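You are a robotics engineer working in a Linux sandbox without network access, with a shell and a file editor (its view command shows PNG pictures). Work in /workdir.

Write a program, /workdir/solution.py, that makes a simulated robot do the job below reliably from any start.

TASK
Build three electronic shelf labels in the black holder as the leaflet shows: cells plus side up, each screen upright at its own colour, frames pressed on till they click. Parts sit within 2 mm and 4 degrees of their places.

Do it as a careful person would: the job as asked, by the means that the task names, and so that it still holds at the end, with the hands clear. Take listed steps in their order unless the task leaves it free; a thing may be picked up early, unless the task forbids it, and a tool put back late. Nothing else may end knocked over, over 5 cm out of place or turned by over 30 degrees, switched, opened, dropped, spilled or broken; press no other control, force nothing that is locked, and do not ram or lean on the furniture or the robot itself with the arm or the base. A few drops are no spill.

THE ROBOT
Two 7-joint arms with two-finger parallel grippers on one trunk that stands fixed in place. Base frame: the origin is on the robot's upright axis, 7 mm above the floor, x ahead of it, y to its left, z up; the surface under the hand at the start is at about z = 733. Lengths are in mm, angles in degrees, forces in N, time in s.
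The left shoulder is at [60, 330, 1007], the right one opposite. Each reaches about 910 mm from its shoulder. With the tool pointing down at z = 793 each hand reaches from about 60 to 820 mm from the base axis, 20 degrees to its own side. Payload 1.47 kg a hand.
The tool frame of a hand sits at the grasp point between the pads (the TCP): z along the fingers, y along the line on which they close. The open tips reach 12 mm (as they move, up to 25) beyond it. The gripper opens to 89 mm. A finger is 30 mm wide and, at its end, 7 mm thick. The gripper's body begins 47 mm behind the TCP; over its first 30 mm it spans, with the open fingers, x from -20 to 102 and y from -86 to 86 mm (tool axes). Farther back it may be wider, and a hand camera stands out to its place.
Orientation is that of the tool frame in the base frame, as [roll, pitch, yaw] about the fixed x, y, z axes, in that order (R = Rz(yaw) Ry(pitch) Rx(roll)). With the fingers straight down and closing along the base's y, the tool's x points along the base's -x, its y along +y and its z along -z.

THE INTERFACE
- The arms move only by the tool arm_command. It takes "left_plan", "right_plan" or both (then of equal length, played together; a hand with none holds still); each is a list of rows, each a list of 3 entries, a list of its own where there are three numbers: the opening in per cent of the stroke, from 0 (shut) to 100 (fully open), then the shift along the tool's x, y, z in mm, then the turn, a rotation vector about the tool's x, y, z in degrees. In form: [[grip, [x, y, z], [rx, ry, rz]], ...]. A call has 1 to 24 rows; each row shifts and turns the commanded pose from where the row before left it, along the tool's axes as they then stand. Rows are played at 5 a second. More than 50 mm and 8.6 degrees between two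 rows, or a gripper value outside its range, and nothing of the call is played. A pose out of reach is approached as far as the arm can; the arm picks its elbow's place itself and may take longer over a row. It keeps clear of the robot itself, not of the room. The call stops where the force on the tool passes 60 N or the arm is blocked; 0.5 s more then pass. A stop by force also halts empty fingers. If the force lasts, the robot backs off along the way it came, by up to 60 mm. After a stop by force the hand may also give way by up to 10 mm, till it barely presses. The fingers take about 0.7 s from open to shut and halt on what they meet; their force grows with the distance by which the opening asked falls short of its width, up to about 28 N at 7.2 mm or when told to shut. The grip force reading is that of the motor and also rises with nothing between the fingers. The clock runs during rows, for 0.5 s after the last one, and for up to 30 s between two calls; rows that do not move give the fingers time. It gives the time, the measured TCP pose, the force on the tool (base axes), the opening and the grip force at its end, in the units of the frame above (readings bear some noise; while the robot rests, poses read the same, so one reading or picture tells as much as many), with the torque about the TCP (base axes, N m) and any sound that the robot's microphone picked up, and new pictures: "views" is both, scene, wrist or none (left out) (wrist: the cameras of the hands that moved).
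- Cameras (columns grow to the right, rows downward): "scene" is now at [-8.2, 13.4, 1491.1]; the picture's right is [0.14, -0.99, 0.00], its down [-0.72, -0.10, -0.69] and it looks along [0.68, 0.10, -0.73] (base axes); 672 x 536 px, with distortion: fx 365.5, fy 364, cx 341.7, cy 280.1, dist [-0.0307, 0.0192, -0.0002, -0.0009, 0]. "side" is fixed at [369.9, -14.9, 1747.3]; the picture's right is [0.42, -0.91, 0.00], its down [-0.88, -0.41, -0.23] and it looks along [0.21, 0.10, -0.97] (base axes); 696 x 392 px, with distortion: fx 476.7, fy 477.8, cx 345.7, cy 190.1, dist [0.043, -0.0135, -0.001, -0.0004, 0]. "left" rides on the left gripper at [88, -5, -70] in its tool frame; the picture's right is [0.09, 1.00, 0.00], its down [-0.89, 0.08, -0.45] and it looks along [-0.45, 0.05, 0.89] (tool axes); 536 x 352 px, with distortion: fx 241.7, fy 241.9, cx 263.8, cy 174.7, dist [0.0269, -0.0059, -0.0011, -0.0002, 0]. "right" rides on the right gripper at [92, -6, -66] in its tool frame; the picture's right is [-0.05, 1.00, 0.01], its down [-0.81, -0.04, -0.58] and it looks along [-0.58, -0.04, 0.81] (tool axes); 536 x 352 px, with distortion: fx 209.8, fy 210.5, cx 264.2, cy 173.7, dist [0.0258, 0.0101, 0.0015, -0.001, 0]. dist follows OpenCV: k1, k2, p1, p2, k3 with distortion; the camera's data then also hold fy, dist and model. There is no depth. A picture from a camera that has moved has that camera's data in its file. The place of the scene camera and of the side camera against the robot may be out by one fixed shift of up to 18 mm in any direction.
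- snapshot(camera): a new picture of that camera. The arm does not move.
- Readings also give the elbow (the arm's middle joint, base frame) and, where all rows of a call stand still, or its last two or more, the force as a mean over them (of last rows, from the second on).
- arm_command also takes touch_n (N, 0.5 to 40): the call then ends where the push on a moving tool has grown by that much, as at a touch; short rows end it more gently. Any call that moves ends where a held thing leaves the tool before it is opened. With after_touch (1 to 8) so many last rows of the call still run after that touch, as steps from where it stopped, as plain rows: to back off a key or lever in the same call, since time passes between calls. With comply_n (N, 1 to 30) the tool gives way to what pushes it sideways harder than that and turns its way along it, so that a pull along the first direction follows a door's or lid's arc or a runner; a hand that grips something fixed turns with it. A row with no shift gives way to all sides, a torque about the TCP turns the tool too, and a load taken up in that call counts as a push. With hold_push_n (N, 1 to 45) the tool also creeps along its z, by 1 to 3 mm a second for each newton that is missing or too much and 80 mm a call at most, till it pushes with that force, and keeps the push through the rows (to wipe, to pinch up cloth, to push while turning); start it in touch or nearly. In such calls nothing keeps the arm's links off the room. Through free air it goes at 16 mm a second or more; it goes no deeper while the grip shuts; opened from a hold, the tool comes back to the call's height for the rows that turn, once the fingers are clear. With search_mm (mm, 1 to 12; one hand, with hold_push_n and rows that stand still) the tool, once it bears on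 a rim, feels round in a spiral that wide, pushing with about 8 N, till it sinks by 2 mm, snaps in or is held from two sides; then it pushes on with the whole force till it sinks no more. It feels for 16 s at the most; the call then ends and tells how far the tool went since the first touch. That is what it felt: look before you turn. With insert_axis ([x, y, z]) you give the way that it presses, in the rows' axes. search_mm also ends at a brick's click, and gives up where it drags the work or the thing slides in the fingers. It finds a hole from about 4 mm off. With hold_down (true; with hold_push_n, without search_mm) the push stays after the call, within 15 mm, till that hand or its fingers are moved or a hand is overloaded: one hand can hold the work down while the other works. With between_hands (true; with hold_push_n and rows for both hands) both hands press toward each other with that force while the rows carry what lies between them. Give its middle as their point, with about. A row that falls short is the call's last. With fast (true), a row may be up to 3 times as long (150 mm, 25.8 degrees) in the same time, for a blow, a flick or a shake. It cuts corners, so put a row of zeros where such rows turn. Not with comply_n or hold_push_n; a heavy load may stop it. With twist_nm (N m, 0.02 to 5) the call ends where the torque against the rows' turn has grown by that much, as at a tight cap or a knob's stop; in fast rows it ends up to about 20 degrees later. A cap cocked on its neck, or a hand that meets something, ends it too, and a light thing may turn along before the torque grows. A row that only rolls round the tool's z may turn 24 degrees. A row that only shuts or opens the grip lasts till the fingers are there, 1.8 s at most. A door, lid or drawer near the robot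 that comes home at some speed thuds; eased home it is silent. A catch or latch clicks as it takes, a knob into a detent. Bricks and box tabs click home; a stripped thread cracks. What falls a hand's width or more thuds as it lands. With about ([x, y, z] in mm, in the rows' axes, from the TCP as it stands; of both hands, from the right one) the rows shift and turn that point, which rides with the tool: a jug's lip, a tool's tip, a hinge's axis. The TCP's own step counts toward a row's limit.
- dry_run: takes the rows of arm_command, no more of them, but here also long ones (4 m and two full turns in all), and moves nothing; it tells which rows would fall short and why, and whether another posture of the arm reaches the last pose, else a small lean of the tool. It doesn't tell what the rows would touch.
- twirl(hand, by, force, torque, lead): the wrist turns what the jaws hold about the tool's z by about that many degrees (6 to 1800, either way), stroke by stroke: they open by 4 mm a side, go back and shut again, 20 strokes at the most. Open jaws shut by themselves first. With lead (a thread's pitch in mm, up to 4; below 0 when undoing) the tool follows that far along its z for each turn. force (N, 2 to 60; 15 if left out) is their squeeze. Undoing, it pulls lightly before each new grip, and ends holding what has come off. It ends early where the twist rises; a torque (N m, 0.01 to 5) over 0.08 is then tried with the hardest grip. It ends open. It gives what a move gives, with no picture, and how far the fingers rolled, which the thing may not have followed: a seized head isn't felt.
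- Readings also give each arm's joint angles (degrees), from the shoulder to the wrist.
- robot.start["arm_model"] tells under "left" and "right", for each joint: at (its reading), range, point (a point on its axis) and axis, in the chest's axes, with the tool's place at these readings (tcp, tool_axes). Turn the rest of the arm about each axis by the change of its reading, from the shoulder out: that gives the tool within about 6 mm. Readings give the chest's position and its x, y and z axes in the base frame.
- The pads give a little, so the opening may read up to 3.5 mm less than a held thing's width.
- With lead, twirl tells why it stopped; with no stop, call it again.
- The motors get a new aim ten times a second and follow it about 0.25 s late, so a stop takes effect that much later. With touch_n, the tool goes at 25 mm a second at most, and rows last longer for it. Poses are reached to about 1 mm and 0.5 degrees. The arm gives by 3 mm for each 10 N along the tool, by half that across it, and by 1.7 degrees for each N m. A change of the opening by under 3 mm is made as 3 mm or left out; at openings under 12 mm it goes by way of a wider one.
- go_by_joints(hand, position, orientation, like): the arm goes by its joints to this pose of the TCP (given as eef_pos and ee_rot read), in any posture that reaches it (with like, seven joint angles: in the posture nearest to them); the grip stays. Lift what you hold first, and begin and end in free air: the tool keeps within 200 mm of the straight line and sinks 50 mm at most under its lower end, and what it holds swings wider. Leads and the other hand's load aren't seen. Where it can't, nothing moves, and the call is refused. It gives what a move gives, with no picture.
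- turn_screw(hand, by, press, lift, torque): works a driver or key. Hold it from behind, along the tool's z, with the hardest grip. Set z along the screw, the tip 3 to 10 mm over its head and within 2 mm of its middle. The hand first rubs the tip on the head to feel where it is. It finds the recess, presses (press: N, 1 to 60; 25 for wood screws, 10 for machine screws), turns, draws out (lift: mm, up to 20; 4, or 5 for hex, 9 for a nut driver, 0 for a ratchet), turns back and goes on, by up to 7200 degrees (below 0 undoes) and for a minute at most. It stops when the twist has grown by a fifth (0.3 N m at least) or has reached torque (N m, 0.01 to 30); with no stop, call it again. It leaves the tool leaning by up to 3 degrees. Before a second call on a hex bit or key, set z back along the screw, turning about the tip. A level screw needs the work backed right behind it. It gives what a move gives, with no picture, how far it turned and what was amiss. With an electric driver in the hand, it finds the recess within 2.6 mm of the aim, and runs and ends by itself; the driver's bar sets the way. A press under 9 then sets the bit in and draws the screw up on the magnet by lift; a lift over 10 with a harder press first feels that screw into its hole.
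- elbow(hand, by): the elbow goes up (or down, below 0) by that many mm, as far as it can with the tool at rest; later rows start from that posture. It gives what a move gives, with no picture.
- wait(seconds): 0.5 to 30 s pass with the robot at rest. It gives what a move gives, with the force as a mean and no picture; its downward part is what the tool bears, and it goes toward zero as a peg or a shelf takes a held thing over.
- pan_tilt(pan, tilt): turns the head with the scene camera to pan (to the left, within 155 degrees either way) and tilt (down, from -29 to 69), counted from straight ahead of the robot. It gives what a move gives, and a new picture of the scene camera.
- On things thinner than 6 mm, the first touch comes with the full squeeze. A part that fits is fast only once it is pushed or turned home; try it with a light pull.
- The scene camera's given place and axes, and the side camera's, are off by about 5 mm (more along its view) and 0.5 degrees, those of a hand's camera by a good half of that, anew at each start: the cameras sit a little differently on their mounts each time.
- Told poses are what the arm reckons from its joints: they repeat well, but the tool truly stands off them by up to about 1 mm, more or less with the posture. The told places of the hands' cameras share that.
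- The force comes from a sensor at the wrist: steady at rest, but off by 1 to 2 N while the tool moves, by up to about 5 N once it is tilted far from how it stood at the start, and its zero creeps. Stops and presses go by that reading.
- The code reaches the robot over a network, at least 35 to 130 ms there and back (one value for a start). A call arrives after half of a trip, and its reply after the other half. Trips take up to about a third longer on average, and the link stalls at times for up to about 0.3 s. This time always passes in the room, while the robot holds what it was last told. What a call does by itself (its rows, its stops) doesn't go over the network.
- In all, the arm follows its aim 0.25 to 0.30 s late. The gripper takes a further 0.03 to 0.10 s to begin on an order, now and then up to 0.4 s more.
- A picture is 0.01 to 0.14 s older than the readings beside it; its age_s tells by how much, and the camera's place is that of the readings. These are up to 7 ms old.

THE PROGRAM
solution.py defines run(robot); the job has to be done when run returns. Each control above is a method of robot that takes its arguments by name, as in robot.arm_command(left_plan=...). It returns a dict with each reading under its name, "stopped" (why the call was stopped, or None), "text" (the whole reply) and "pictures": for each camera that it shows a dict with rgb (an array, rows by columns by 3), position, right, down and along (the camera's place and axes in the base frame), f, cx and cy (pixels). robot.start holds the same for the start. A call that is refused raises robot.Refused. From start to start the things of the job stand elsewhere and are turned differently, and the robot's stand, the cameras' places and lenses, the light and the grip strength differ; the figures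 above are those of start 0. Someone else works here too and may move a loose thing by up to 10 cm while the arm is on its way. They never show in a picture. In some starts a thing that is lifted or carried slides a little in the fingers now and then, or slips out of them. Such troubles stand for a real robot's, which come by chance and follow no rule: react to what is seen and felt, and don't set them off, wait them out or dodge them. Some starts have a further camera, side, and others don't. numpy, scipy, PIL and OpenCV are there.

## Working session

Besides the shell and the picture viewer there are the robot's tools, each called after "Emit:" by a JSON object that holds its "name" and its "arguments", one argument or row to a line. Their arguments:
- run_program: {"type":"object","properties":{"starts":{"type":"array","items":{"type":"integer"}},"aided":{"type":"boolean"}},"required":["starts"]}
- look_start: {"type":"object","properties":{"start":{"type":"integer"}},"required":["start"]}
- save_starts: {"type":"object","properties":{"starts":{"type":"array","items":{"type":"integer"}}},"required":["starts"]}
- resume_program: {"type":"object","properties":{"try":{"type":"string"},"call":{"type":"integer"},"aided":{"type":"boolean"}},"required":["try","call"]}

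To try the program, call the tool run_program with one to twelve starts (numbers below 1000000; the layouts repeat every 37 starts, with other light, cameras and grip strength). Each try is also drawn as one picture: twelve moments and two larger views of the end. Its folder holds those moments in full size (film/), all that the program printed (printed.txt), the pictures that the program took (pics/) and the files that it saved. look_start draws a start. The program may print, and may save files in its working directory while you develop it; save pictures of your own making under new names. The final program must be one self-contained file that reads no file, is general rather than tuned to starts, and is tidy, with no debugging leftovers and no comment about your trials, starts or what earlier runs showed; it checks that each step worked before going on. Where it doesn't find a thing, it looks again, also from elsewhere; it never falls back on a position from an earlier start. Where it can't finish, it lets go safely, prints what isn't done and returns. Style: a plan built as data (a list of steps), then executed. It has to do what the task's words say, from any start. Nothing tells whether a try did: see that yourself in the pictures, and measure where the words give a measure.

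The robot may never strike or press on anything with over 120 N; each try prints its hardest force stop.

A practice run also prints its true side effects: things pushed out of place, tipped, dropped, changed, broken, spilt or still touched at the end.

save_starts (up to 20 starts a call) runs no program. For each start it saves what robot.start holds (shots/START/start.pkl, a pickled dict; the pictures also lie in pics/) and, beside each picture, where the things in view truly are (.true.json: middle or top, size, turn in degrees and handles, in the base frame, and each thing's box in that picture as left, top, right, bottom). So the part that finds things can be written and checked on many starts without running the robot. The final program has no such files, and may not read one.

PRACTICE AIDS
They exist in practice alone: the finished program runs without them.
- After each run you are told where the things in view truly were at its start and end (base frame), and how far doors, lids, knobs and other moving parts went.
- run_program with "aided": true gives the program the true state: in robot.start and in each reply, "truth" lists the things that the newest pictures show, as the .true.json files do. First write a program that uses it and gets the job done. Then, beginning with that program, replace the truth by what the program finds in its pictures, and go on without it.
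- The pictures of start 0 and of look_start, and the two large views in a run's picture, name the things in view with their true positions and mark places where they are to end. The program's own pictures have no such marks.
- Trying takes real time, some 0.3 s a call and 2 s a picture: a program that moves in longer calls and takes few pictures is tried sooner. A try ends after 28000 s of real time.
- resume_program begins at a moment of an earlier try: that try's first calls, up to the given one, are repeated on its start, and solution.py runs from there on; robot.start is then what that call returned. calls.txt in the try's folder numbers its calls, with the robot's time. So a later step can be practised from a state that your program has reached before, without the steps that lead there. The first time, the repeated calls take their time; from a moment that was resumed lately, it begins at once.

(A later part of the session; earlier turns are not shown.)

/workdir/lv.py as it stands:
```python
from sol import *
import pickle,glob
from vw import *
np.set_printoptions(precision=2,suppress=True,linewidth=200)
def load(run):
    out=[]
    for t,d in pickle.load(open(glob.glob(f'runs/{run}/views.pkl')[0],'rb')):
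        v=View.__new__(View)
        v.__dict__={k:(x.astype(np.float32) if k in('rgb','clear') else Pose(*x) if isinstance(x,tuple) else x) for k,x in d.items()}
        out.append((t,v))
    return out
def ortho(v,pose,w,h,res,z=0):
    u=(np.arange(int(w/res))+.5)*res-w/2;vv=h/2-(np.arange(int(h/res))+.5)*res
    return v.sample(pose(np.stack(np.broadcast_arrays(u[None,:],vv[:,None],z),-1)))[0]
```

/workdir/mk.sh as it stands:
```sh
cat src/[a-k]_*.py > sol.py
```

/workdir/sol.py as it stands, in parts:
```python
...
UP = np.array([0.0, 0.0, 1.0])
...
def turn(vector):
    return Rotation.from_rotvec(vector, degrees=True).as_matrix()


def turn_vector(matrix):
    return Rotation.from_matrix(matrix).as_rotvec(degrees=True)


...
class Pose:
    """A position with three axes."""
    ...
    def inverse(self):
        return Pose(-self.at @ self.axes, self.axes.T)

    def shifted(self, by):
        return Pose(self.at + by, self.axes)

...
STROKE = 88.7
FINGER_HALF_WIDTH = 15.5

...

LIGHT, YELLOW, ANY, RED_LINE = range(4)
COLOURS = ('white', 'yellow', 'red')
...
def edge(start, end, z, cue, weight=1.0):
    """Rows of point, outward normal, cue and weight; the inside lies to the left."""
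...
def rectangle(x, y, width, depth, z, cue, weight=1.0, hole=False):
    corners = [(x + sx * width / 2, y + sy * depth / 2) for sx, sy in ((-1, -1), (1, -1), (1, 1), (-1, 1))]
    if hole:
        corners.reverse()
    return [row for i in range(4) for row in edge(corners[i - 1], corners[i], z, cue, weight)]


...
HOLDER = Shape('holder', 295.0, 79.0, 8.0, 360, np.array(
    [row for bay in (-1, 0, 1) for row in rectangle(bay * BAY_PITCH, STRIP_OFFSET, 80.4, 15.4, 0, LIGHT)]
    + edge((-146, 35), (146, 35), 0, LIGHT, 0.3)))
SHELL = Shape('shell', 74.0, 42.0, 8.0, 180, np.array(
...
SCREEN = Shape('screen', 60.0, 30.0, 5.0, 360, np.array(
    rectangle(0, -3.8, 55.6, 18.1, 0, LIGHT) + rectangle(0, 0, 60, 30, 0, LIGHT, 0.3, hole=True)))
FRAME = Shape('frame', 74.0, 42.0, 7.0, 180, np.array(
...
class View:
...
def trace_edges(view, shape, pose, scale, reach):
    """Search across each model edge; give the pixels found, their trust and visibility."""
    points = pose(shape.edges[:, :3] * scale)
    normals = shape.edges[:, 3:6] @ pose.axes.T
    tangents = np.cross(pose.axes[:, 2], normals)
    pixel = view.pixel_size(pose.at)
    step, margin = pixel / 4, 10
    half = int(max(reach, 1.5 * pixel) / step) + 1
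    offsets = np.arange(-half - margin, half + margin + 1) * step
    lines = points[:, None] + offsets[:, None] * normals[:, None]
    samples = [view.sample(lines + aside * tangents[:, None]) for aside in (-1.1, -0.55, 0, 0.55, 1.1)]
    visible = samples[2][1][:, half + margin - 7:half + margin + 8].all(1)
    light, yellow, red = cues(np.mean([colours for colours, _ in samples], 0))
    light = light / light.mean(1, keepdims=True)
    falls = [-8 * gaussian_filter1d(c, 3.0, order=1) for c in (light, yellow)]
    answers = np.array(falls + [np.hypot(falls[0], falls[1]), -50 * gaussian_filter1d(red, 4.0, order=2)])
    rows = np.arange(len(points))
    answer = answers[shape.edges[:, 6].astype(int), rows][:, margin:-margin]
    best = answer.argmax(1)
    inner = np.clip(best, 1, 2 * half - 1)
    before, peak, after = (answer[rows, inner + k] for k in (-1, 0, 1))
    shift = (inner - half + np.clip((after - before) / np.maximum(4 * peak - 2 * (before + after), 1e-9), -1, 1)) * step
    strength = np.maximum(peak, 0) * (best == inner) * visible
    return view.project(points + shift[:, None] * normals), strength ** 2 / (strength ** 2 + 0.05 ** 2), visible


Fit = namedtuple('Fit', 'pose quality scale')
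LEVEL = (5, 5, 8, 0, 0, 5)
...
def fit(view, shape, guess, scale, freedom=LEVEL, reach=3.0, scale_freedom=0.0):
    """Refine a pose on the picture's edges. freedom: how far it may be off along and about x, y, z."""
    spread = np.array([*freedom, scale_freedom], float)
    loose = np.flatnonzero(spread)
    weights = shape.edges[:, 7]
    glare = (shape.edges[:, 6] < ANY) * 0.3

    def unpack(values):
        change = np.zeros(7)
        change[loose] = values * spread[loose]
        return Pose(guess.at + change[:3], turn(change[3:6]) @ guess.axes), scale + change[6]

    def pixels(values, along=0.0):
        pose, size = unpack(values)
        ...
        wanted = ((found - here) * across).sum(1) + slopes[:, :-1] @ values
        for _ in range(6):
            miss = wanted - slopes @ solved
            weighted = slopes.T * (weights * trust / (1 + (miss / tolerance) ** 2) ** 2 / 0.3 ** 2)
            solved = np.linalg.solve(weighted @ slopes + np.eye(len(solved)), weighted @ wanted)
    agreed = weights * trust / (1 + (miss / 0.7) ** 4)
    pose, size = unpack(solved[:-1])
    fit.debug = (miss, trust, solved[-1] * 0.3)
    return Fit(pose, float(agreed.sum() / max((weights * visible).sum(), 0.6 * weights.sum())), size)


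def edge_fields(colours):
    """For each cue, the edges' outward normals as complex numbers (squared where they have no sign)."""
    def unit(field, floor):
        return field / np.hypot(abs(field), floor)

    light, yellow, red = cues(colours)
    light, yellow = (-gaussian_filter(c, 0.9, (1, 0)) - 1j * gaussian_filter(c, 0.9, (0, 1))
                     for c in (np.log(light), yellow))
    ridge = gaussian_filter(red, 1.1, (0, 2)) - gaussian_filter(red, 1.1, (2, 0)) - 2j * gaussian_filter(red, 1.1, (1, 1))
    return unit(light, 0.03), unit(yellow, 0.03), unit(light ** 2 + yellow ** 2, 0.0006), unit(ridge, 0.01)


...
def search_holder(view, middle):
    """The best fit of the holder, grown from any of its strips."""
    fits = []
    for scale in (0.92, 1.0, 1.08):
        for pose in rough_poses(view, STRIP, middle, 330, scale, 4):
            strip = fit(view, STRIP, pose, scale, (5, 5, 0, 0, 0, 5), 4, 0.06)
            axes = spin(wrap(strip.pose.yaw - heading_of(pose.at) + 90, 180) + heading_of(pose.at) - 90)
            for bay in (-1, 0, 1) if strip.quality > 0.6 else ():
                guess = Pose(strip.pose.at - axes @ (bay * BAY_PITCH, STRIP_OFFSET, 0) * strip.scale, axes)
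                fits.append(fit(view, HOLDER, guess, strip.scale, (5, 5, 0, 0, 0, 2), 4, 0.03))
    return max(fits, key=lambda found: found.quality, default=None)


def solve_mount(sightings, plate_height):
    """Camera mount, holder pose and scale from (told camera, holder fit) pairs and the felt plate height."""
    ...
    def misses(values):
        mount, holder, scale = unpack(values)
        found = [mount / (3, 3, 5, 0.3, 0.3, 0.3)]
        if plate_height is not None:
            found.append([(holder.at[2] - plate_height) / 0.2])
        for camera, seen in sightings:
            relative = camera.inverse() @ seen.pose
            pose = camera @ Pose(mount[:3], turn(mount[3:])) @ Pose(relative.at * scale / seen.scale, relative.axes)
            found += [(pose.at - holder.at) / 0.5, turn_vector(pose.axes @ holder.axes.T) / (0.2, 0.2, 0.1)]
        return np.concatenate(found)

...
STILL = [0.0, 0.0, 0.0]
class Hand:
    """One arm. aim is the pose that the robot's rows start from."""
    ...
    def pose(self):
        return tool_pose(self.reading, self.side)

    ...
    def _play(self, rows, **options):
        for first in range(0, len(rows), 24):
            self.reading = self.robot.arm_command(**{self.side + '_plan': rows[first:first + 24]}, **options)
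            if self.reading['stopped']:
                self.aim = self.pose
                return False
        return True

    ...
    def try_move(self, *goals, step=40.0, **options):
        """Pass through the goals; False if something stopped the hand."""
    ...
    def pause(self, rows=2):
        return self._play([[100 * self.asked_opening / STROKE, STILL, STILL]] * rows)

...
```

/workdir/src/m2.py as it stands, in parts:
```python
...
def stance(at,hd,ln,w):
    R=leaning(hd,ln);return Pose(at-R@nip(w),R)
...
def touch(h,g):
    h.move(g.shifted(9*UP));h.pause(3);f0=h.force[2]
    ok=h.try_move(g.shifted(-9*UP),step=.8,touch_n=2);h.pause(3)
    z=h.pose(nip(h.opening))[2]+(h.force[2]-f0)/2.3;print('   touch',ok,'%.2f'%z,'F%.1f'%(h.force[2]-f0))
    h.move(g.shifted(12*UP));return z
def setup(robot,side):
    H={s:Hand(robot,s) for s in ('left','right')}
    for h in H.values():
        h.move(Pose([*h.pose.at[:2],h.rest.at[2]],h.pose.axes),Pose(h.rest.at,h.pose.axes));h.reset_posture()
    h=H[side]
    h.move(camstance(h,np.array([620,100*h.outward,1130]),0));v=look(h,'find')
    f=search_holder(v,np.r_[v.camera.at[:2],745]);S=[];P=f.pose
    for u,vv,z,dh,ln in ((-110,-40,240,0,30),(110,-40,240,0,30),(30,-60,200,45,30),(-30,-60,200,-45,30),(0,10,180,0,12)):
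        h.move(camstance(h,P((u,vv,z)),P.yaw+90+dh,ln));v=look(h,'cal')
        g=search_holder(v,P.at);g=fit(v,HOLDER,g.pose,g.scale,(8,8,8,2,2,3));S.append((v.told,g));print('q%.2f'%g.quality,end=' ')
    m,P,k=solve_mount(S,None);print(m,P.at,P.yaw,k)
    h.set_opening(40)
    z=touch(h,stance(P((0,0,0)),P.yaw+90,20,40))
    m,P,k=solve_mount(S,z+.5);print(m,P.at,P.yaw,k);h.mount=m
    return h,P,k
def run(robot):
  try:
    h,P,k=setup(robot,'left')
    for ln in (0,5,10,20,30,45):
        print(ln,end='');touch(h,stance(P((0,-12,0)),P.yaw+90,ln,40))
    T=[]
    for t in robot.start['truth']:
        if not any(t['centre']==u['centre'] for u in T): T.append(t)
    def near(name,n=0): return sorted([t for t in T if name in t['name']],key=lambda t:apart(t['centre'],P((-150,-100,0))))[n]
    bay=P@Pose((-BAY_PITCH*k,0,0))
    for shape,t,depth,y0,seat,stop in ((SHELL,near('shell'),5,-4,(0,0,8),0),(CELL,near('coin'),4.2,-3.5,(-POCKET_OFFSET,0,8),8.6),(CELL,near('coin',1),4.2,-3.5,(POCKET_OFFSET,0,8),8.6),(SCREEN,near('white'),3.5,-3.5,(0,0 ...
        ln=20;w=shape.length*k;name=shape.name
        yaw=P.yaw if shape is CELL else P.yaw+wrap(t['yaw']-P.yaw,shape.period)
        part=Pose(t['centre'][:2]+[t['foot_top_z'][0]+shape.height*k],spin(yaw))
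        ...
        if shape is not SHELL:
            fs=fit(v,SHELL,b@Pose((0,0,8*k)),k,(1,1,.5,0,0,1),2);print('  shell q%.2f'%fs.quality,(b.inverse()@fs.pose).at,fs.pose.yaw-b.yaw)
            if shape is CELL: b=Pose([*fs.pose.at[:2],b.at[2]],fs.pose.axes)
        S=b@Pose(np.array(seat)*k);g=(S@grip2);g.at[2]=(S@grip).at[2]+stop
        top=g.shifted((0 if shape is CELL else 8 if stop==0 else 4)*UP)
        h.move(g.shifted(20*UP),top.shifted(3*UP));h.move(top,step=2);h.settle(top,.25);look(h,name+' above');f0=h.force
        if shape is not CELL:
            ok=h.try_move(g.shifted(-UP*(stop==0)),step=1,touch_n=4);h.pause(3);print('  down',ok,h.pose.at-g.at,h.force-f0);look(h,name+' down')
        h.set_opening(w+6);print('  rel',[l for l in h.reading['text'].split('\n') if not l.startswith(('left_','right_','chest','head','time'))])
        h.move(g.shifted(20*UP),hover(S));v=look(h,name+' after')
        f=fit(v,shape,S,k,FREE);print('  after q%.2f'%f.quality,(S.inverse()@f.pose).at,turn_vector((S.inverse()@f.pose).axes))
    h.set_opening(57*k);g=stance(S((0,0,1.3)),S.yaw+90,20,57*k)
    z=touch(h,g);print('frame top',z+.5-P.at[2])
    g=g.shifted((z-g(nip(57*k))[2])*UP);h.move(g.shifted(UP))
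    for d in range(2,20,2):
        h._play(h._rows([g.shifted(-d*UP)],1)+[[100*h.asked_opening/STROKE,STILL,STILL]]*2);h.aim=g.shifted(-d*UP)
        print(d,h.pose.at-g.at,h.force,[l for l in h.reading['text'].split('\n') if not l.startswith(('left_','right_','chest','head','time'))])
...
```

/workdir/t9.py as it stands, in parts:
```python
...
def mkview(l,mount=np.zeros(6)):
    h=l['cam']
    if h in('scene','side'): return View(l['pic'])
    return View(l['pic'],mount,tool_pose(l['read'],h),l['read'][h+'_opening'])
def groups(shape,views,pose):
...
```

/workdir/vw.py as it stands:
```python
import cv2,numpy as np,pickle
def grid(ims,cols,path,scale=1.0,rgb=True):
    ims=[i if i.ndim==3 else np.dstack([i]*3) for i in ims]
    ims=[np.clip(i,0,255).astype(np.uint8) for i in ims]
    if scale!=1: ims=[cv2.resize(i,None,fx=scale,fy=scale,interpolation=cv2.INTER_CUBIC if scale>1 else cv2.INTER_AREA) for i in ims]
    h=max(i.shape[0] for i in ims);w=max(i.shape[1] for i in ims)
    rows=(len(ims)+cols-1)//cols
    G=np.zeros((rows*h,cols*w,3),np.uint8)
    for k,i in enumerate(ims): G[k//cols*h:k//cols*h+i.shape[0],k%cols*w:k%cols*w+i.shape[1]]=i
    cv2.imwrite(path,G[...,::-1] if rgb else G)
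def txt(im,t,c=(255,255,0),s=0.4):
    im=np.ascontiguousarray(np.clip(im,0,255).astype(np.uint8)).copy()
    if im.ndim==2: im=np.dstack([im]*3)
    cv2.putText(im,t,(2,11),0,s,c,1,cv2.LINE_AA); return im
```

```bash
cd /workdir && python3 - <<'E'
p='src/a_base.py';s=open(p).read();s=s.replace('FINGER_HALF_WIDTH = 15.5','FINGER_HALF_WIDTH = 15.0');open(p,'w').write(s)
p='src/b_models.py';s=open(p).read()
s=s.replace("LIGHT, YELLOW, ANY, RED_LINE = range(4)","LIGHT, DARK, YELLOW, ANY, RED_LINE = range(5)")
s=s.replace("+ edge((-146, 35), (146, 35), 0, LIGHT, 0.3)))","+ edge((147.5, -44), (147.5, -14), 0, DARK) + edge((147.5, 14), (147.5, 35), 0, DARK)\n    + edge((-147.5, 35), (-147.5, 14), 0, DARK) + edge((-147.5, -14), (-147.5, -44), 0, DARK)\n    + edge((147.5, 35), (-147.5, 35), 0, DARK, 0.5)))")
s=s.replace("rectangle(0, 0, 60, 30, 0, LIGHT, 0.3, hole=True)","rectangle(0, 0, 60, 30, 0, DARK, 0.3)")
open(p,'w').write(s)
p='src/c_vision.py';s=open(p).read()
s=s.replace('''    falls = [-8 * gaussian_filter1d(c, 3.0, order=1) for c in (light, yellow)]
    answers = np.array(falls + [np.hypot(falls[0], falls[1]), -50 * gaussian_filter1d(red, 4.0, order=2)])
''','''    light, yellow = (-8 * gaussian_filter1d(c, 3.0, order=1) for c in (light, yellow))
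    answers = np.array([light, -light, yellow, np.hypot(light, yellow), -50 * gaussian_filter1d(red, 4.0, order=2)])
''')
s=s.replace('''.all(1)
    light, yellow, red''','''.all(1)
    visible &= (shape.edges[:, 6] != DARK) | (((view.camera.at - points) * normals).sum(1) < 0)
    light, yellow, red''')
s=s.replace("return unit(light, 0.03), unit(yellow, 0.03), unit(light ** 2 + yellow ** 2, 0.0006), unit(ridge, 0.01)","return (unit(light, 0.03), unit(-light, 0.03), unit(yellow, 0.03),\n            unit(light ** 2 + yellow ** 2, 0.0006), unit(ridge, 0.01))")
s=s.replace("glare = (shape.edges[:, 6] < ANY) * 0.3","glare = np.array([0.3, -0.3, 0.3, 0, 0])[shape.edges[:, 6].astype(int)]")
s=s.replace("return Pose(guess.at + change[:3], turn(change[3:6]) @ guess.axes), scale + change[6]","return guess @ Pose(change[:3], turn(change[3:6])), scale + change[6]")
s=s.replace("'pose quality scale'","'pose scale quality support'")
s=s.replace("return Fit(pose, float(agreed.sum() / max((weights * visible).sum(), 0.6 * weights.sum())), size)","return Fit(pose, size, agreed.sum() / max(weights @ visible, 0.4 * weights.sum()), agreed.sum() / weights.sum())")
s=s.replace("return max(fits, key=lambda found: found.quality, default=None)","return max(fits, key=lambda found: found.support, default=None)")
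s=s.replace("turn_vector(pose.axes @ holder.axes.T) / (0.2, 0.2, 0.1)]","turn_vector(holder.axes.T @ pose.axes)[1:] / (0.2, 0.1)]")
open(p,'w').write(s)
p='src/m2.py';s=open(p).read()
s=s.replace("(8,8,8,2,2,3)","(8,8,8,0,2,3)").replace("z+.5","z").replace("""    for ln in (0,5,10,20,30,45):
        print(ln,end='');touch(h,stance(P((0,-12,0)),P.yaw+90,ln,40))
""","").replace("S=[];P=f.pose","S=[(v.told,fit(v,HOLDER,f.pose,f.scale,(8,8,8,0,2,3)))];P=f.pose").replace("'left_','right_',","'left','right',")
open(p,'w').write(s)
E
sh mk.sh; cat sol.py src/m2.py > solution.py
python3 - <<'E'
from t9 import *
G={}
for s in (1,4,5,8,10,30):
    L=pickle.load(open(f'runs/008_start{s}/log.pkl','rb'));p,yaw,sc=pickle.load(open(f'runs/008_start{s}/info.pkl','rb'))['holder']
    for h in ('left','right'):
        ls=[l for l in L if l['cam']==h and l['tag'] in('holder','survey')];vs=[mkview(l) for l in ls]
        f=search_holder(vs[3],np.r_[vs[3].camera.at[:2],p[2]+8]);S=[]
        for v in vs:
            g=fit(v,HOLDER,f.pose,f.scale,(8,8,8,0,2,3),8)
            if g.quality>.8: S.append((v.told,g))
        m,H,k=solve_mount(S,None);R=[]
        for l in ls[3:]:
            v=mkview(l,m);g=fit(v,HOLDER,H,k);R.append((H.inverse()@g.pose).at)
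            for kk,x in groups(HOLDER,[v],g.pose).items(): G.setdefault(kk,[]).extend(x)
        print(s,h[0],len(S),m,H.at-[0,0,p[2]],'%.2f %.4f (%.3f)'%(H.yaw,k,sc),np.sqrt(np.mean(np.square(R),0)))
for k in sorted(G,key=str): print(k,'%.2f/%.2f'%(np.median(G[k]),np.median(abs(G[k]-np.median(G[k])))),end='; ')
E
```

```text
1 l 7 [-2.57  1.19  1.39  0.15  0.02 -0.42] [646.15  -0.19   8.99] -95.20 1.0734 (1.068) [0.41 0.22 0.21]
1 r 7 [-0.87  1.27 -3.23 -0.    0.13 -0.32] [646.08  -0.55   8.41] -95.50 1.0737 (1.068) [0.33 0.17 0.12]
4 l 7 [ 0.23  3.19 -2.9   0.09 -0.34 -0.21] [764.91  87.48   8.82] -75.34 1.0368 (1.041) [0.16 0.08 0.34]
4 r 7 [ 1.93  0.38 -6.73 -0.03  0.06 -0.1 ] [765.98  86.88   8.64] -75.44 1.0394 (1.041) [0.36 0.17 0.4 ]
5 l 7 [ 3.83 -0.94 -3.15 -0.36 -0.32  0.35] [709.48  -2.52   7.42] -88.59 1.0050 (1.000) [0.31 0.22 0.71]
5 r 7 [-0.48  2.38  3.72  0.14 -0.09  0.54] [707.76  -1.81   8.02] -88.62 1.0002 (1.000) [0.11 0.09 0.12]
8 l 7 [-1.04  1.71  1.24 -0.01 -0.05  0.06] [ 652.98 -169.62    8.49] -98.93 0.9566 (0.959) [0.2  0.07 0.2 ]
8 r 7 [-4.35  1.85 -1.13 -0.07 -0.26  0.1 ] [ 653.78 -170.42    7.05] -99.15 0.9566 (0.959) [0.33 0.15 0.13]
10 l 7 [-5.04  1.07 -0.11  0.1   0.12 -0.12] [ 723.38 -257.69    6.74] -103.34 0.9356 (0.932) [0.22 0.23 0.24]
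10 r 7 [-0.25  1.38 -2.13  0.05 -0.14 -0.03] [ 722.35 -257.57    8.6 ] -103.51 0.9336 (0.932) [0.33 0.19 0.56]
30 l 7 [-0.49  0.01 -3.77 -0.07 -0.31 -0.02] [ 709.97 -102.45    8.02] -93.26 1.0081 (1.000) [0.34 0.28 0.33]
30 r 7 [ 1.36 -0.66 -3.73  0.21  0.19  0.27] [ 709.72 -103.23    6.82] -93.35 1.0069 (1.000) [0.21 0.31 0.08]
(0, 'x', -135.4, -1) 0.03/0.09; (0, 'x', -40.2, -1) 0.02/0.06; (0, 'x', -55.0, 1) 0.09/0.07; (0, 'x', 135.4, 1) -0.14/0.11; (0, 'x', 40.2, 1) 0.01/0.06; (0, 'x', 55.0, -1) -0.04/0.07; (0, 'y', -27.3, 1) 0.00/0.05; (0, 'y', -42.7, -1) -0.01/0.04; (1, 'x', -147.5, -1) -0.00/0.07; (1, 'x', 147.5, 1) -0.01/0.07; (1, 'y', 35.0, 1) 0.02/0.07; 
```

Emit:
{"name": "run_program", "arguments": {
  "starts": [5],
  "aided": true
}}

```text
start 5: the program crashed; ended at 264 s after 199 calls; force stops 0; side effects: none; picture: runs/011_start5/film.png
truly, at the start (base frame, mm): label back shell middle [460.0, 198.0, 740.0], turned -91.0 degrees; coin cell middle [603.0, 245.0, 751.0], turned -100.0 degrees; coin cell middle [545.0, -228.0, 751.0], turned -74.0 degrees; white price screen middle [590.0, 115.0, 753.0], turned -75.0 degrees; label back shell middle [482.0, -300.0, 740.0], turned -177.0 degrees; coin cell middle [650.0, 247.0, 751.0], turned 85.0 degrees; coin cell middle [599.0, -214.0, 751.0], turned -52.0 degrees; yellow price screen middle [620.0, -77.0, 753.0], turned -74.0 degrees; label back shell middle [495.0, -120.0, 740.0], turned 66.0 degrees; coin cell middle [706.0, 245.0, 751.0], turned -90.0 degrees; coin cell middle [648.0, -205.0, 751.0], turned -66.0 degrees; red price screen middle [598.0, 22.0, 753.0], turned -64.0 degrees; label front frame middle [513.0, -27.0, 738.0], turned 125.0 degrees; label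 front frame middle [474.0, -221.0, 738.0], turned -85.0 degrees; label front frame middle [494.0, 93.0, 738.0], turned 68.0 degrees; cell board middle [597.0, -218.0, 742.0], turned -79.0 degrees
truly, at the end (base frame, mm): label back shell middle [706.0, 93.0, 748.0], turned -89.0 degrees; coin cell middle [705.0, 108.0, 749.0], turned -98.0 degrees; coin cell middle [545.0, -228.0, 751.0], turned -74.0 degrees; white price screen middle [705.0, 94.0, 754.0], turned -89.0 degrees; label back shell middle [482.0, -300.0, 740.0], turned -177.0 degrees; coin cell middle [706.0, 79.0, 749.0], turned 82.0 degrees; coin cell middle [599.0, -214.0, 751.0], turned -52.0 degrees; yellow price screen middle [620.0, -77.0, 753.0], turned -74.0 degrees; label back shell middle [495.0, -120.0, 740.0], turned 66.0 degrees; coin cell middle [706.0, 245.0, 751.0], turned -90.0 degrees; coin cell middle [648.0, -205.0, 751.0], turned -66.0 degrees; red price screen middle [598.0, 22.0, 753.0], turned -64.0 degrees; label front frame middle [513.0, -27.0, 738.0], turned 125.0 degrees; label front frame middle [474.0, -221.0, 738.0], turned -85.0 degrees; label front frame middle [706.0, 93.0, 756.0], turned 91.0 degrees; screen board middle [604.0, 20.0, 742.0], turned -79.0 degrees
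33357036506
  shell q0.97 [-0.12 -0.04  8.32] 0.04724875418884267
  rel []
  after q0.96 [ 0.11 -0.38  0.9 ] [-0.08 -0.17 -0.  ]
cell q0.98 [ 0.15  0.71 -0.58]
  held 24.1 of 24.6 [-0.5  0.6  0.6] 17.0 [ 0.08  0.44 -0.34]
  inhand q0.97 [ 0.35 -0.13  1.  ] yaw-0.0 free q0.97 [ 0.35 -0.13  1.01] [ 0.01  0.08 -0.  ]
  holder q0.93 [ 0.39 -0.27  0.6 ] -0.009651927452324571
  shell q0.80 [-0.22  0.17  8.31] -0.10634073802651756
  rel []
  after q0.95 [-0.32 -0.49  0.6 ] [ 2.68 -2.72 -0.  ]
screen q0.97 [ 1.04 -0.9   0.21]
  held 59.8 of 60.2 [-0.6  0.1  0.8] 19.9 [-0.13  0.21  0.08]
  inhand q0.91 [ 0.65 -0.19  0.42] yaw-0.4 free q0.92 [ 0.66 -0.09  0.54] [-0.54  0.13 -0.44]
  holder q0.94 [ 0.56 -0.22  0.87] 0.039289602000422974
  shell q0.55 [-0.24  0.23  8.19] -0.20138356044448358
  down True [ 0.06 -0.6   0.28] [-0.4 -0.3  1. ]
  rel []
  after q0.86 [0.36 0.2  2.51] [ 0.99  0.31 -0.  ]
frame q0.96 [ 0.93 -0.61  0.65]
  held 73.8 of 74.3 [-0.3  0.8  0.5] 16.7 [0.06 0.08 0.08]
  inhand q0.67 [ 0.65 -0.16 -0.05] yaw-0.3 free q0.69 [ 0.62 -0.33 -0.66] [-1.37  0.24 -0.62]
  holder q0.94 [ 0.56 -0.23  0.58] -0.003533365786793752
  shell q0.53 [-0.25  0.25  8.24] -0.16340023407330762
  down True [ 0.77 -0.31  1.5 ] [-0.4  0.5  2.8]
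  rel []
  after q0.84 [0.2  0.96 2.57] [-0.3  -0.03  0.52]
   touch False 761.28 F1.3
frame top 18.663760827036754
2 [-0.36 -0.79 -0.44] [-0.3  0.8  2.6] []
4 [ 0.04 -1.19 -0.54] [-0.8  0.8  4.9] []
6 [ 0.14 -1.09 -1.74] [-2.5  0.7  7. ] ['heard: snap']
8 [ 0.24 -1.29 -1.84] [-3.5  1.   9. ] []
10 [ 0.24 -1.39 -1.94] [-4.1  1.5 10.4] []
12 [ 1.24 -2.59 -1.64] [-0.6 -0.4 11.2] []
14 [ 2.04 -2.19 -1.94] [ 1.5  0.9 12.9] []
16 [ 2.04 -2.19 -1.94] [-3.5  0.8 16.6] []
18 [ 2.94 -5.59 -3.14] [-0.5  1.1  2.5] ['stopped in row 5 (left hand): the held thing left the tool; the commanded pose is now the measured one']
Traceback (most recent call last):
  File "solution.py", line 564, in run
    h.move(g.shifted(20*UP));z=touch(h,g);print('frame top',z-P.at[2]);h.move(hover(S));v=look(h,'end')
    ~~~~~~^^^^^^^^^^^^^^^^^^
  File "solution.py", line 456, in move
    raise Setback(f"the {self.side} hand did not get there ({self.reading['stopped'] or 'out of reach'})")
<run_path>.Setback: the left hand did not get there (out of reach)
```

```bash
cd /workdir && head -16 runs/011_start5/printed.txt; python3 - <<'E'
from lv import *
L=load('011*')
grid([txt(v.rgb[60:352,130:420],t) for t,v in L if t in('cell above','cell after','screen down','screen after','frame hover','frame down','frame after','press')][2:],4,'v/a.png',1.5)
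E
```

```text
q0.97 q0.97 q0.98 q0.99 q0.95 [ 3.77 -0.55 -5.09 -0.33 -0.34  0.39] [708.95  -2.14 743.06] -88.64628413765207 1.003852463160192
   touch False 742.61 F-0.4
[ 3.8  -0.59 -4.66 -0.34 -0.34  0.39] [708.94  -2.14 742.62] -88.64590474901851 1.0038563881641083
shell q0.93 [ 1.14 -0.8   1.38]
  held 73.8 of 74.3 [-0.2  0.4  0.9] 16.7 [-0.36 -0.14  0.35]
  inhand q0.81 [0.49 1.06 0.62] yaw-0.0 free q0.86 [ 0.61  0.54 -0.4 ] [-1.02  0.07 -0.08]
  holder q0.97 [ 0.5  -0.12  0.27] -0.023987772267261676
  down True [0.28 0.24 0.54] [ 1.2 -0.1  2.5]
  rel []
  after q0.98 [-0.15 -0.15  0.67] [-0.64  0.38  0.01]
cell q0.97 [ 0.43  0.23 -0.69]
  held 24.1 of 24.6 [-0.6  0.5  0.8] 16.6 [0.09 0.32 0.37]
  inhand q0.97 [ 0.55 -0.41 -0.11] yaw0.0 free q0.97 [ 0.54 -0.31  0.09] [ 0.35 -0.03 -0.  ]
  holder q0.97 [ 0.39 -0.02  0.78] 0.0006128633357036506
  shell q0.97 [-0.12 -0.04  8.32] 0.04724875418884267
  rel []
```

View /workdir/v/a.png

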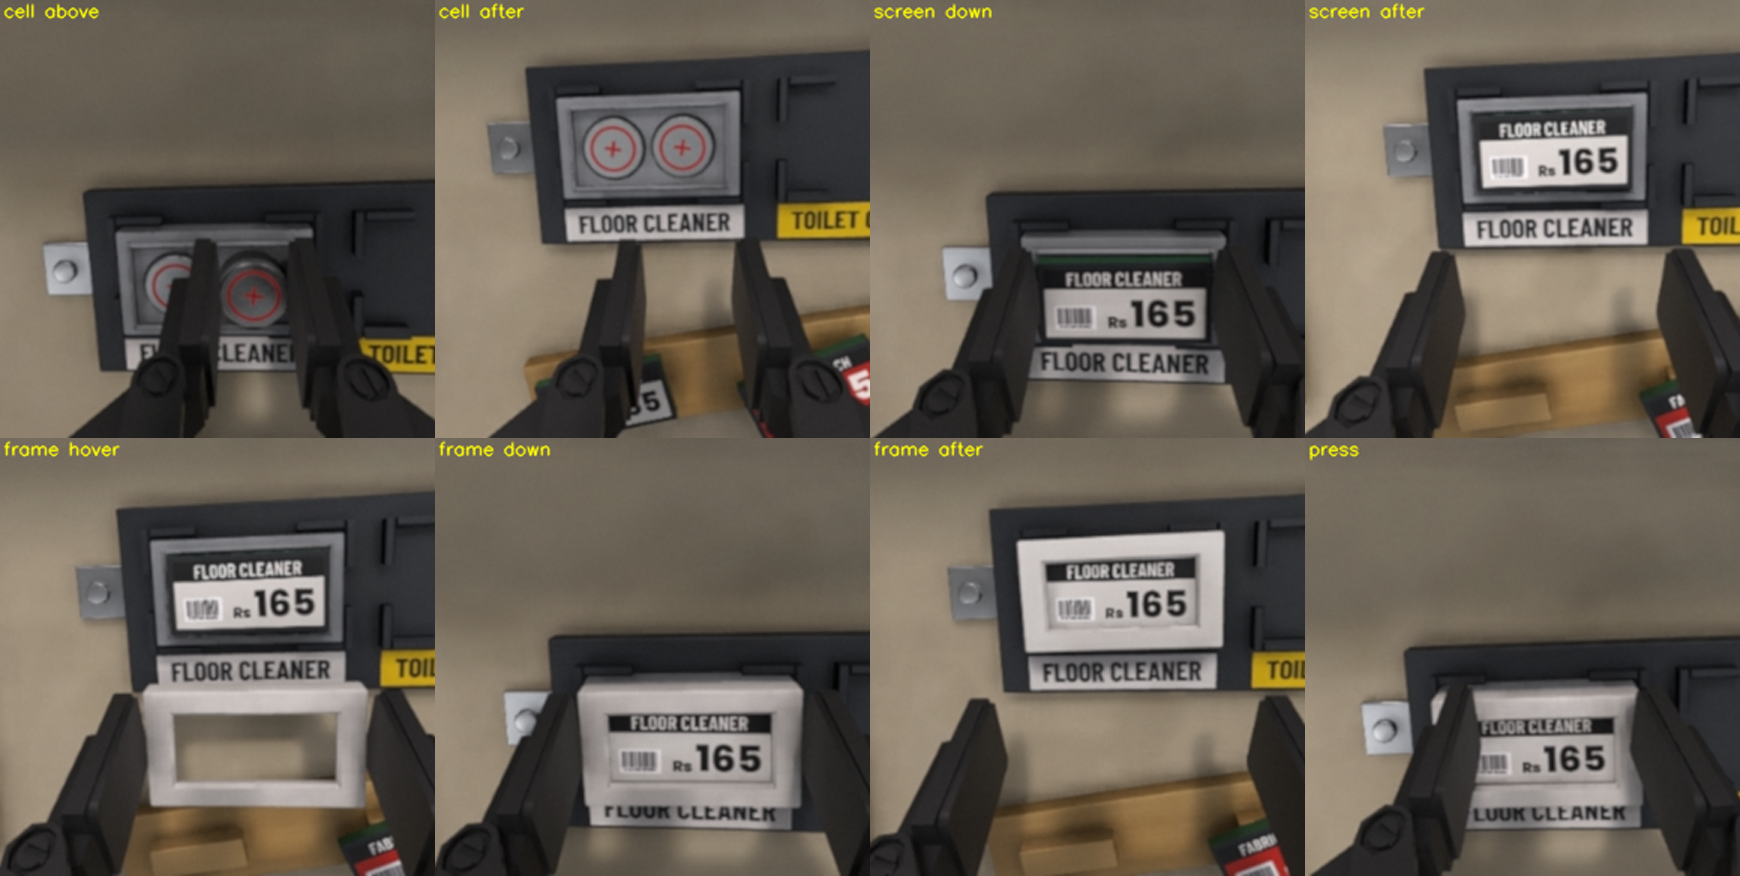

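```bash
cd /workdir && tail -32 runs/011_start5/calls.txt | cut -c1-150; cat > src/m3.py <<'E'

np.set_printoptions(precision=2,suppress=True,linewidth=200)
def extra(h): return [l for l in h.reading['text'].split('\n') if not l.startswith(('left','right','chest','head'))]
def run(robot):
    h=Hand(robot,'left');print(h.opening,h.pose.at,h.reading['left_joint angles'])
    top=h.pose
    h.try_move(top.shifted(-20*UP),step=1,touch_n=2);g=h.pose
    row=[100*h.asked_opening/STROKE,STILL,STILL]
    for F in (6,12,18,24,30,36,42):
        h._play([row]*6,hold_push_n=F,insert_axis=(h.aim.axes.T@-UP).tolist())
        print(F,h.pose.at-g.at,turn_vector(h.pose.axes@g.axes.T),h.force,h.opening,extra(h),h.reading.get('heard'))
    h.pause(3);print(h.pose.at-g.at,h.force)
E
cat sol.py src/m3.py > solution.py
```

```text
168 221.3 s arm_command
169 222.8 s arm_command
170 224.1 s arm_command
171 224.9 s arm_command
172 225.1 s snapshot
173 227.6 s arm_command
174 228.9 s arm_command
175 229.8 s arm_command
176 229.9 s snapshot
177 231.2 s arm_command
178 232.6 s arm_command
179 233.5 s arm_command
180 233.7 s snapshot
181 235.2 s arm_command
182 236.2 s arm_command
183 237.5 s arm_command
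184 240.6 s arm_command
185 241.8 s arm_command
186 242.7 s arm_command
187 243.6 s arm_command
188 245.5 s arm_command
189 247.2 s arm_command
190 248.8 s arm_command
191 250.5 s arm_command
192 252.2 s arm_command
193 254.5 s arm_command
194 256.9 s arm_command
195 258.6 s arm_command
196 261.5 s arm_command
197 262.4 s arm_command
198 262.5 s snapshot
199 263.4 s arm_command
```

Emit:
{"name": "resume_program", "arguments": {
  "try": "011_start5",
  "call": 183
}}

```text
start 5: the program ran to its end; ended at 257 s after 9 calls; force stops 0; side effects: el frame is still touched; picture: runs/012_start5/film.png
truly, at the start (base frame, mm): label back shell middle [460.0, 198.0, 740.0], turned -91.0 degrees; coin cell middle [603.0, 245.0, 751.0], turned -100.0 degrees; coin cell middle [545.0, -228.0, 751.0], turned -74.0 degrees; white price screen middle [590.0, 115.0, 753.0], turned -75.0 degrees; label back shell middle [482.0, -300.0, 740.0], turned -177.0 degrees; coin cell middle [650.0, 247.0, 751.0], turned 85.0 degrees; coin cell middle [599.0, -214.0, 751.0], turned -52.0 degrees; yellow price screen middle [620.0, -77.0, 753.0], turned -74.0 degrees; label back shell middle [495.0, -120.0, 740.0], turned 66.0 degrees; coin cell middle [706.0, 245.0, 751.0], turned -90.0 degrees; coin cell middle [648.0, -205.0, 751.0], turned -66.0 degrees; red price screen middle [598.0, 22.0, 753.0], turned -64.0 degrees; label front frame middle [513.0, -27.0, 738.0], turned 125.0 degrees; label front frame middle [474.0, -221.0, 738.0], turned -85.0 degrees; label front frame middle [494.0, 93.0, 738.0], turned 68.0 degrees; cell board middle [597.0, -218.0, 742.0], turned -79.0 degrees
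truly, at the end (base frame, mm): label back shell middle [706.0, 93.0, 748.0], turned -89.0 degrees; coin cell middle [705.0, 107.0, 749.0], turned -98.0 degrees; coin cell middle [545.0, -228.0, 751.0], turned -74.0 degrees; white price screen middle [706.0, 94.0, 754.0], turned -89.0 degrees; label back shell middle [482.0, -300.0, 740.0], turned -177.0 degrees; coin cell middle [706.0, 79.0, 749.0], turned 82.0 degrees; coin cell middle [599.0, -214.0, 751.0], turned -52.0 degrees; yellow price screen middle [620.0, -77.0, 753.0], turned -74.0 degrees; label back shell middle [495.0, -120.0, 740.0], turned 66.0 degrees; coin cell middle [706.0, 245.0, 751.0], turned -90.0 degrees; coin cell middle [648.0, -205.0, 751.0], turned -66.0 degrees; red price screen middle [598.0, 22.0, 753.0], turned -64.0 degrees; label front frame middle [513.0, -27.0, 738.0], turned 125.0 degrees; label front frame middle [474.0, -221.0, 738.0], turned -85.0 degrees; label front frame middle [706.0, 93.0, 756.0], turned 91.0 degrees; screen board middle [604.0, 20.0, 742.0], turned -79.0 degrees
57.0 [713.4  93.1 793.6] [2.2, 47.8, 24.7, 86.2, -43.2, 36.5, 50.4]
6 [ 0.3 -0.5 -0.4] [ 0.  -0.1 -0.1] [-2.3  1.3  5.5] 57.7 ['time_s: 242.2'] None
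12 [ 1.1 -1.4 -1.6] [-0.18 -0.5  -0.17] [-2.2  0.1  9.9] 58.1 ['time_s: 244.7', 'heard: snap'] snap
18 [ 1.8 -2.3 -1.5] [ 0.01 -0.5  -0.1 ] [-8.3  3.  19.3] 56.3 ['time_s: 246.6'] None
24 [ 1.8 -2.5 -1.7] [ 0.02 -0.6   0.  ] [-8.4  2.8 23.8] 56.7 ['time_s: 248.4'] None
30 [ 5.9 -5.  -7.1] [-0.63 -0.82 -0.14] [-5.2  0.7  5.9] 59.8 ['time_s: 251.2', 'stopped in row 6 (left hand): the held thing left the tool; the commanded pose is now the measured one'] None
36 [ 11.3  -6.9 -25.8] [-0.98 -1.73  0.01] [ 2.7 -1.3 12.6] 64.4 ['time_s: 253.6'] None
42 [ 16.   -4.6 -46.6] [-0.59 -2.02  0.15] [-1.9  4.3 30.6] 75.6 ['time_s: 255.5'] None
[ 16.   -4.9 -46.7] [-1.4  4.  29.9]
```

```bash
cd /workdir && ls runs/012_start5/film | head -30; python3 -c "
import cv2
a=cv2.imread('runs/012_start5/film.png');print(a.shape);cv2.imwrite('v/a.png',a[int(a.shape[0]*.5):])"
```

```text
00_0s.png
01_21s.png
02_40s.png
03_58s.png
04_76s.png
05_93s.png
06_117s.png
07_139s.png
08_164s.png
09_193s.png
10_228s.png
11_257s.png
(1000, 1280, 3)
```

View /workdir/v/a.png

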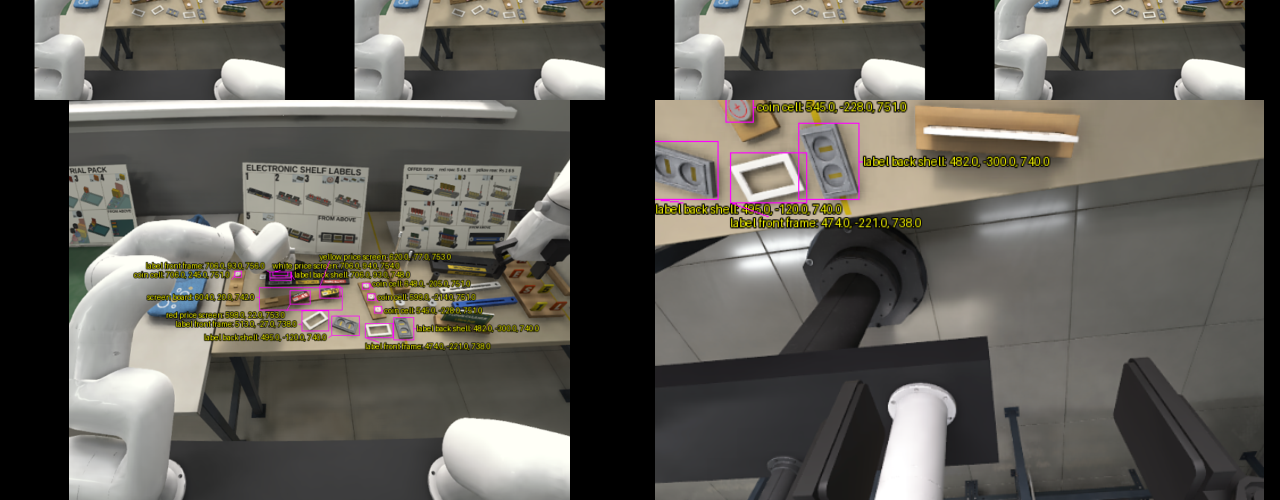

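```bash
cd /workdir && python3 - <<'E'
p='src/m3.py';s=open(p).read()
s=s.replace("insert_axis=(h.aim.axes.T@-UP).tolist())","insert_axis=(h.aim.axes.T@-UP).tolist(),views='wrist')")
open(p,'w').write(s)
E
cat sol.py src/m3.py > solution.py
```

```text
(no output)
```

Emit:
{"name": "resume_program", "arguments": {
  "try": "011_start5",
  "call": 183
}}

```text
start 5: the program ran to its end; ended at 256 s after 9 calls; force stops 0; side effects: el screen white is still touched; el frame is still touched; picture: runs/013_start5/film.png
truly, at the start (base frame, mm): label back shell middle [460.0, 198.0, 740.0], turned -91.0 degrees; coin cell middle [603.0, 245.0, 751.0], turned -100.0 degrees; coin cell middle [545.0, -228.0, 751.0], turned -74.0 degrees; white price screen middle [590.0, 115.0, 753.0], turned -75.0 degrees; label back shell middle [482.0, -300.0, 740.0], turned -177.0 degrees; coin cell middle [650.0, 247.0, 751.0], turned 85.0 degrees; coin cell middle [599.0, -214.0, 751.0], turned -52.0 degrees; yellow price screen middle [620.0, -77.0, 753.0], turned -74.0 degrees; label back shell middle [495.0, -120.0, 740.0], turned 66.0 degrees; coin cell middle [706.0, 245.0, 751.0], turned -90.0 degrees; coin cell middle [648.0, -205.0, 751.0], turned -66.0 degrees; red price screen middle [598.0, 22.0, 753.0], turned -64.0 degrees; label front frame middle [513.0, -27.0, 738.0], turned 125.0 degrees; label front frame middle [474.0, -221.0, 738.0], turned -85.0 degrees; label front frame middle [494.0, 93.0, 738.0], turned 68.0 degrees; cell board middle [597.0, -218.0, 742.0], turned -79.0 degrees
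truly, at the end (base frame, mm): label back shell middle [707.0, 93.0, 748.0], turned -89.0 degrees; coin cell middle [545.0, -228.0, 751.0], turned -74.0 degrees; white price screen middle [707.0, 93.0, 754.0], turned -89.0 degrees; label back shell middle [482.0, -300.0, 740.0], turned -177.0 degrees; coin cell middle [599.0, -214.0, 751.0], turned -52.0 degrees; yellow price screen middle [620.0, -77.0, 753.0], turned -74.0 degrees; label back shell middle [495.0, -120.0, 740.0], turned 66.0 degrees; coin cell middle [706.0, 245.0, 751.0], turned -90.0 degrees; coin cell middle [648.0, -205.0, 751.0], turned -66.0 degrees; red price screen middle [598.0, 22.0, 753.0], turned -64.0 degrees; label front frame middle [513.0, -27.0, 738.0], turned 125.0 degrees; label front frame middle [474.0, -221.0, 738.0], turned -85.0 degrees; label front frame middle [707.0, 93.0, 755.0], turned 91.0 degrees; screen board middle [604.0, 20.0, 742.0], turned -79.0 degrees; cell board middle [653.0, 245.0, 742.0], turned -89.0 degrees; shelf label leaflet middle [926.0, 9.0, 876.0], turned -95.0 degrees
57.0 [713.4  93.1 793.6] [2.2, 47.8, 24.7, 86.2, -43.2, 36.5, 50.4]
6 [ 0.2 -0.4 -0.3] [ 0.  -0.1 -0.1] [-2.7  1.7  5.9] 57.7 ['time_s: 242.2'] None
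12 [ 2.  -1.7 -1.9] [-0.28 -0.21 -0.  ] [-1.6  0.4 10.4] 58.8 ['time_s: 244.6', 'heard: snap'] snap
18 [ 2.3 -2.2 -1.3] [-0.27 -0.31 -0.1 ] [-7.5  2.7 19. ] 55.3 ['time_s: 246.5'] None
24 [ 2.3 -2.5 -1.6] [-0.27 -0.41 -0.1 ] [-10.    3.4  25.1] 56.0 ['time_s: 248.4'] None
30 [ 4.3 -7.7 -5. ] [-0.53 -1.11 -0.31] [-8.1 -0.8 28.6] 58.4 ['time_s: 251.1'] None
36 [ 5.2 -7.  -7.2] [-0.62 -1.32 -0.25] [-10.1   1.   35.9] 64.4 ['time_s: 252.9'] None
42 [ 5.7 -7.1 -7.9] [-0.52 -1.41 -0.21] [-13.1   2.3  42. ] 66.5 ['time_s: 254.8'] None
[ 5.7 -7.2 -7.9] [-13.5   2.5  42. ]
```

```bash
cd /workdir && python3 - <<'E'
from vw import *
import glob
F=sorted(glob.glob('runs/013_start5/pics/*left.png'))[-6:];print(F)
grid([cv2.imread(f)[100:,100:440] for f in F],3,'v/a.png',1.5,rgb=False)
E
```

```text
['runs/013_start5/pics/219_left.png', 'runs/013_start5/pics/220_left.png', 'runs/013_start5/pics/221_left.png', 'runs/013_start5/pics/222_left.png', 'runs/013_start5/pics/224_left.png', 'runs/013_start5/pics/225_left.png']
```

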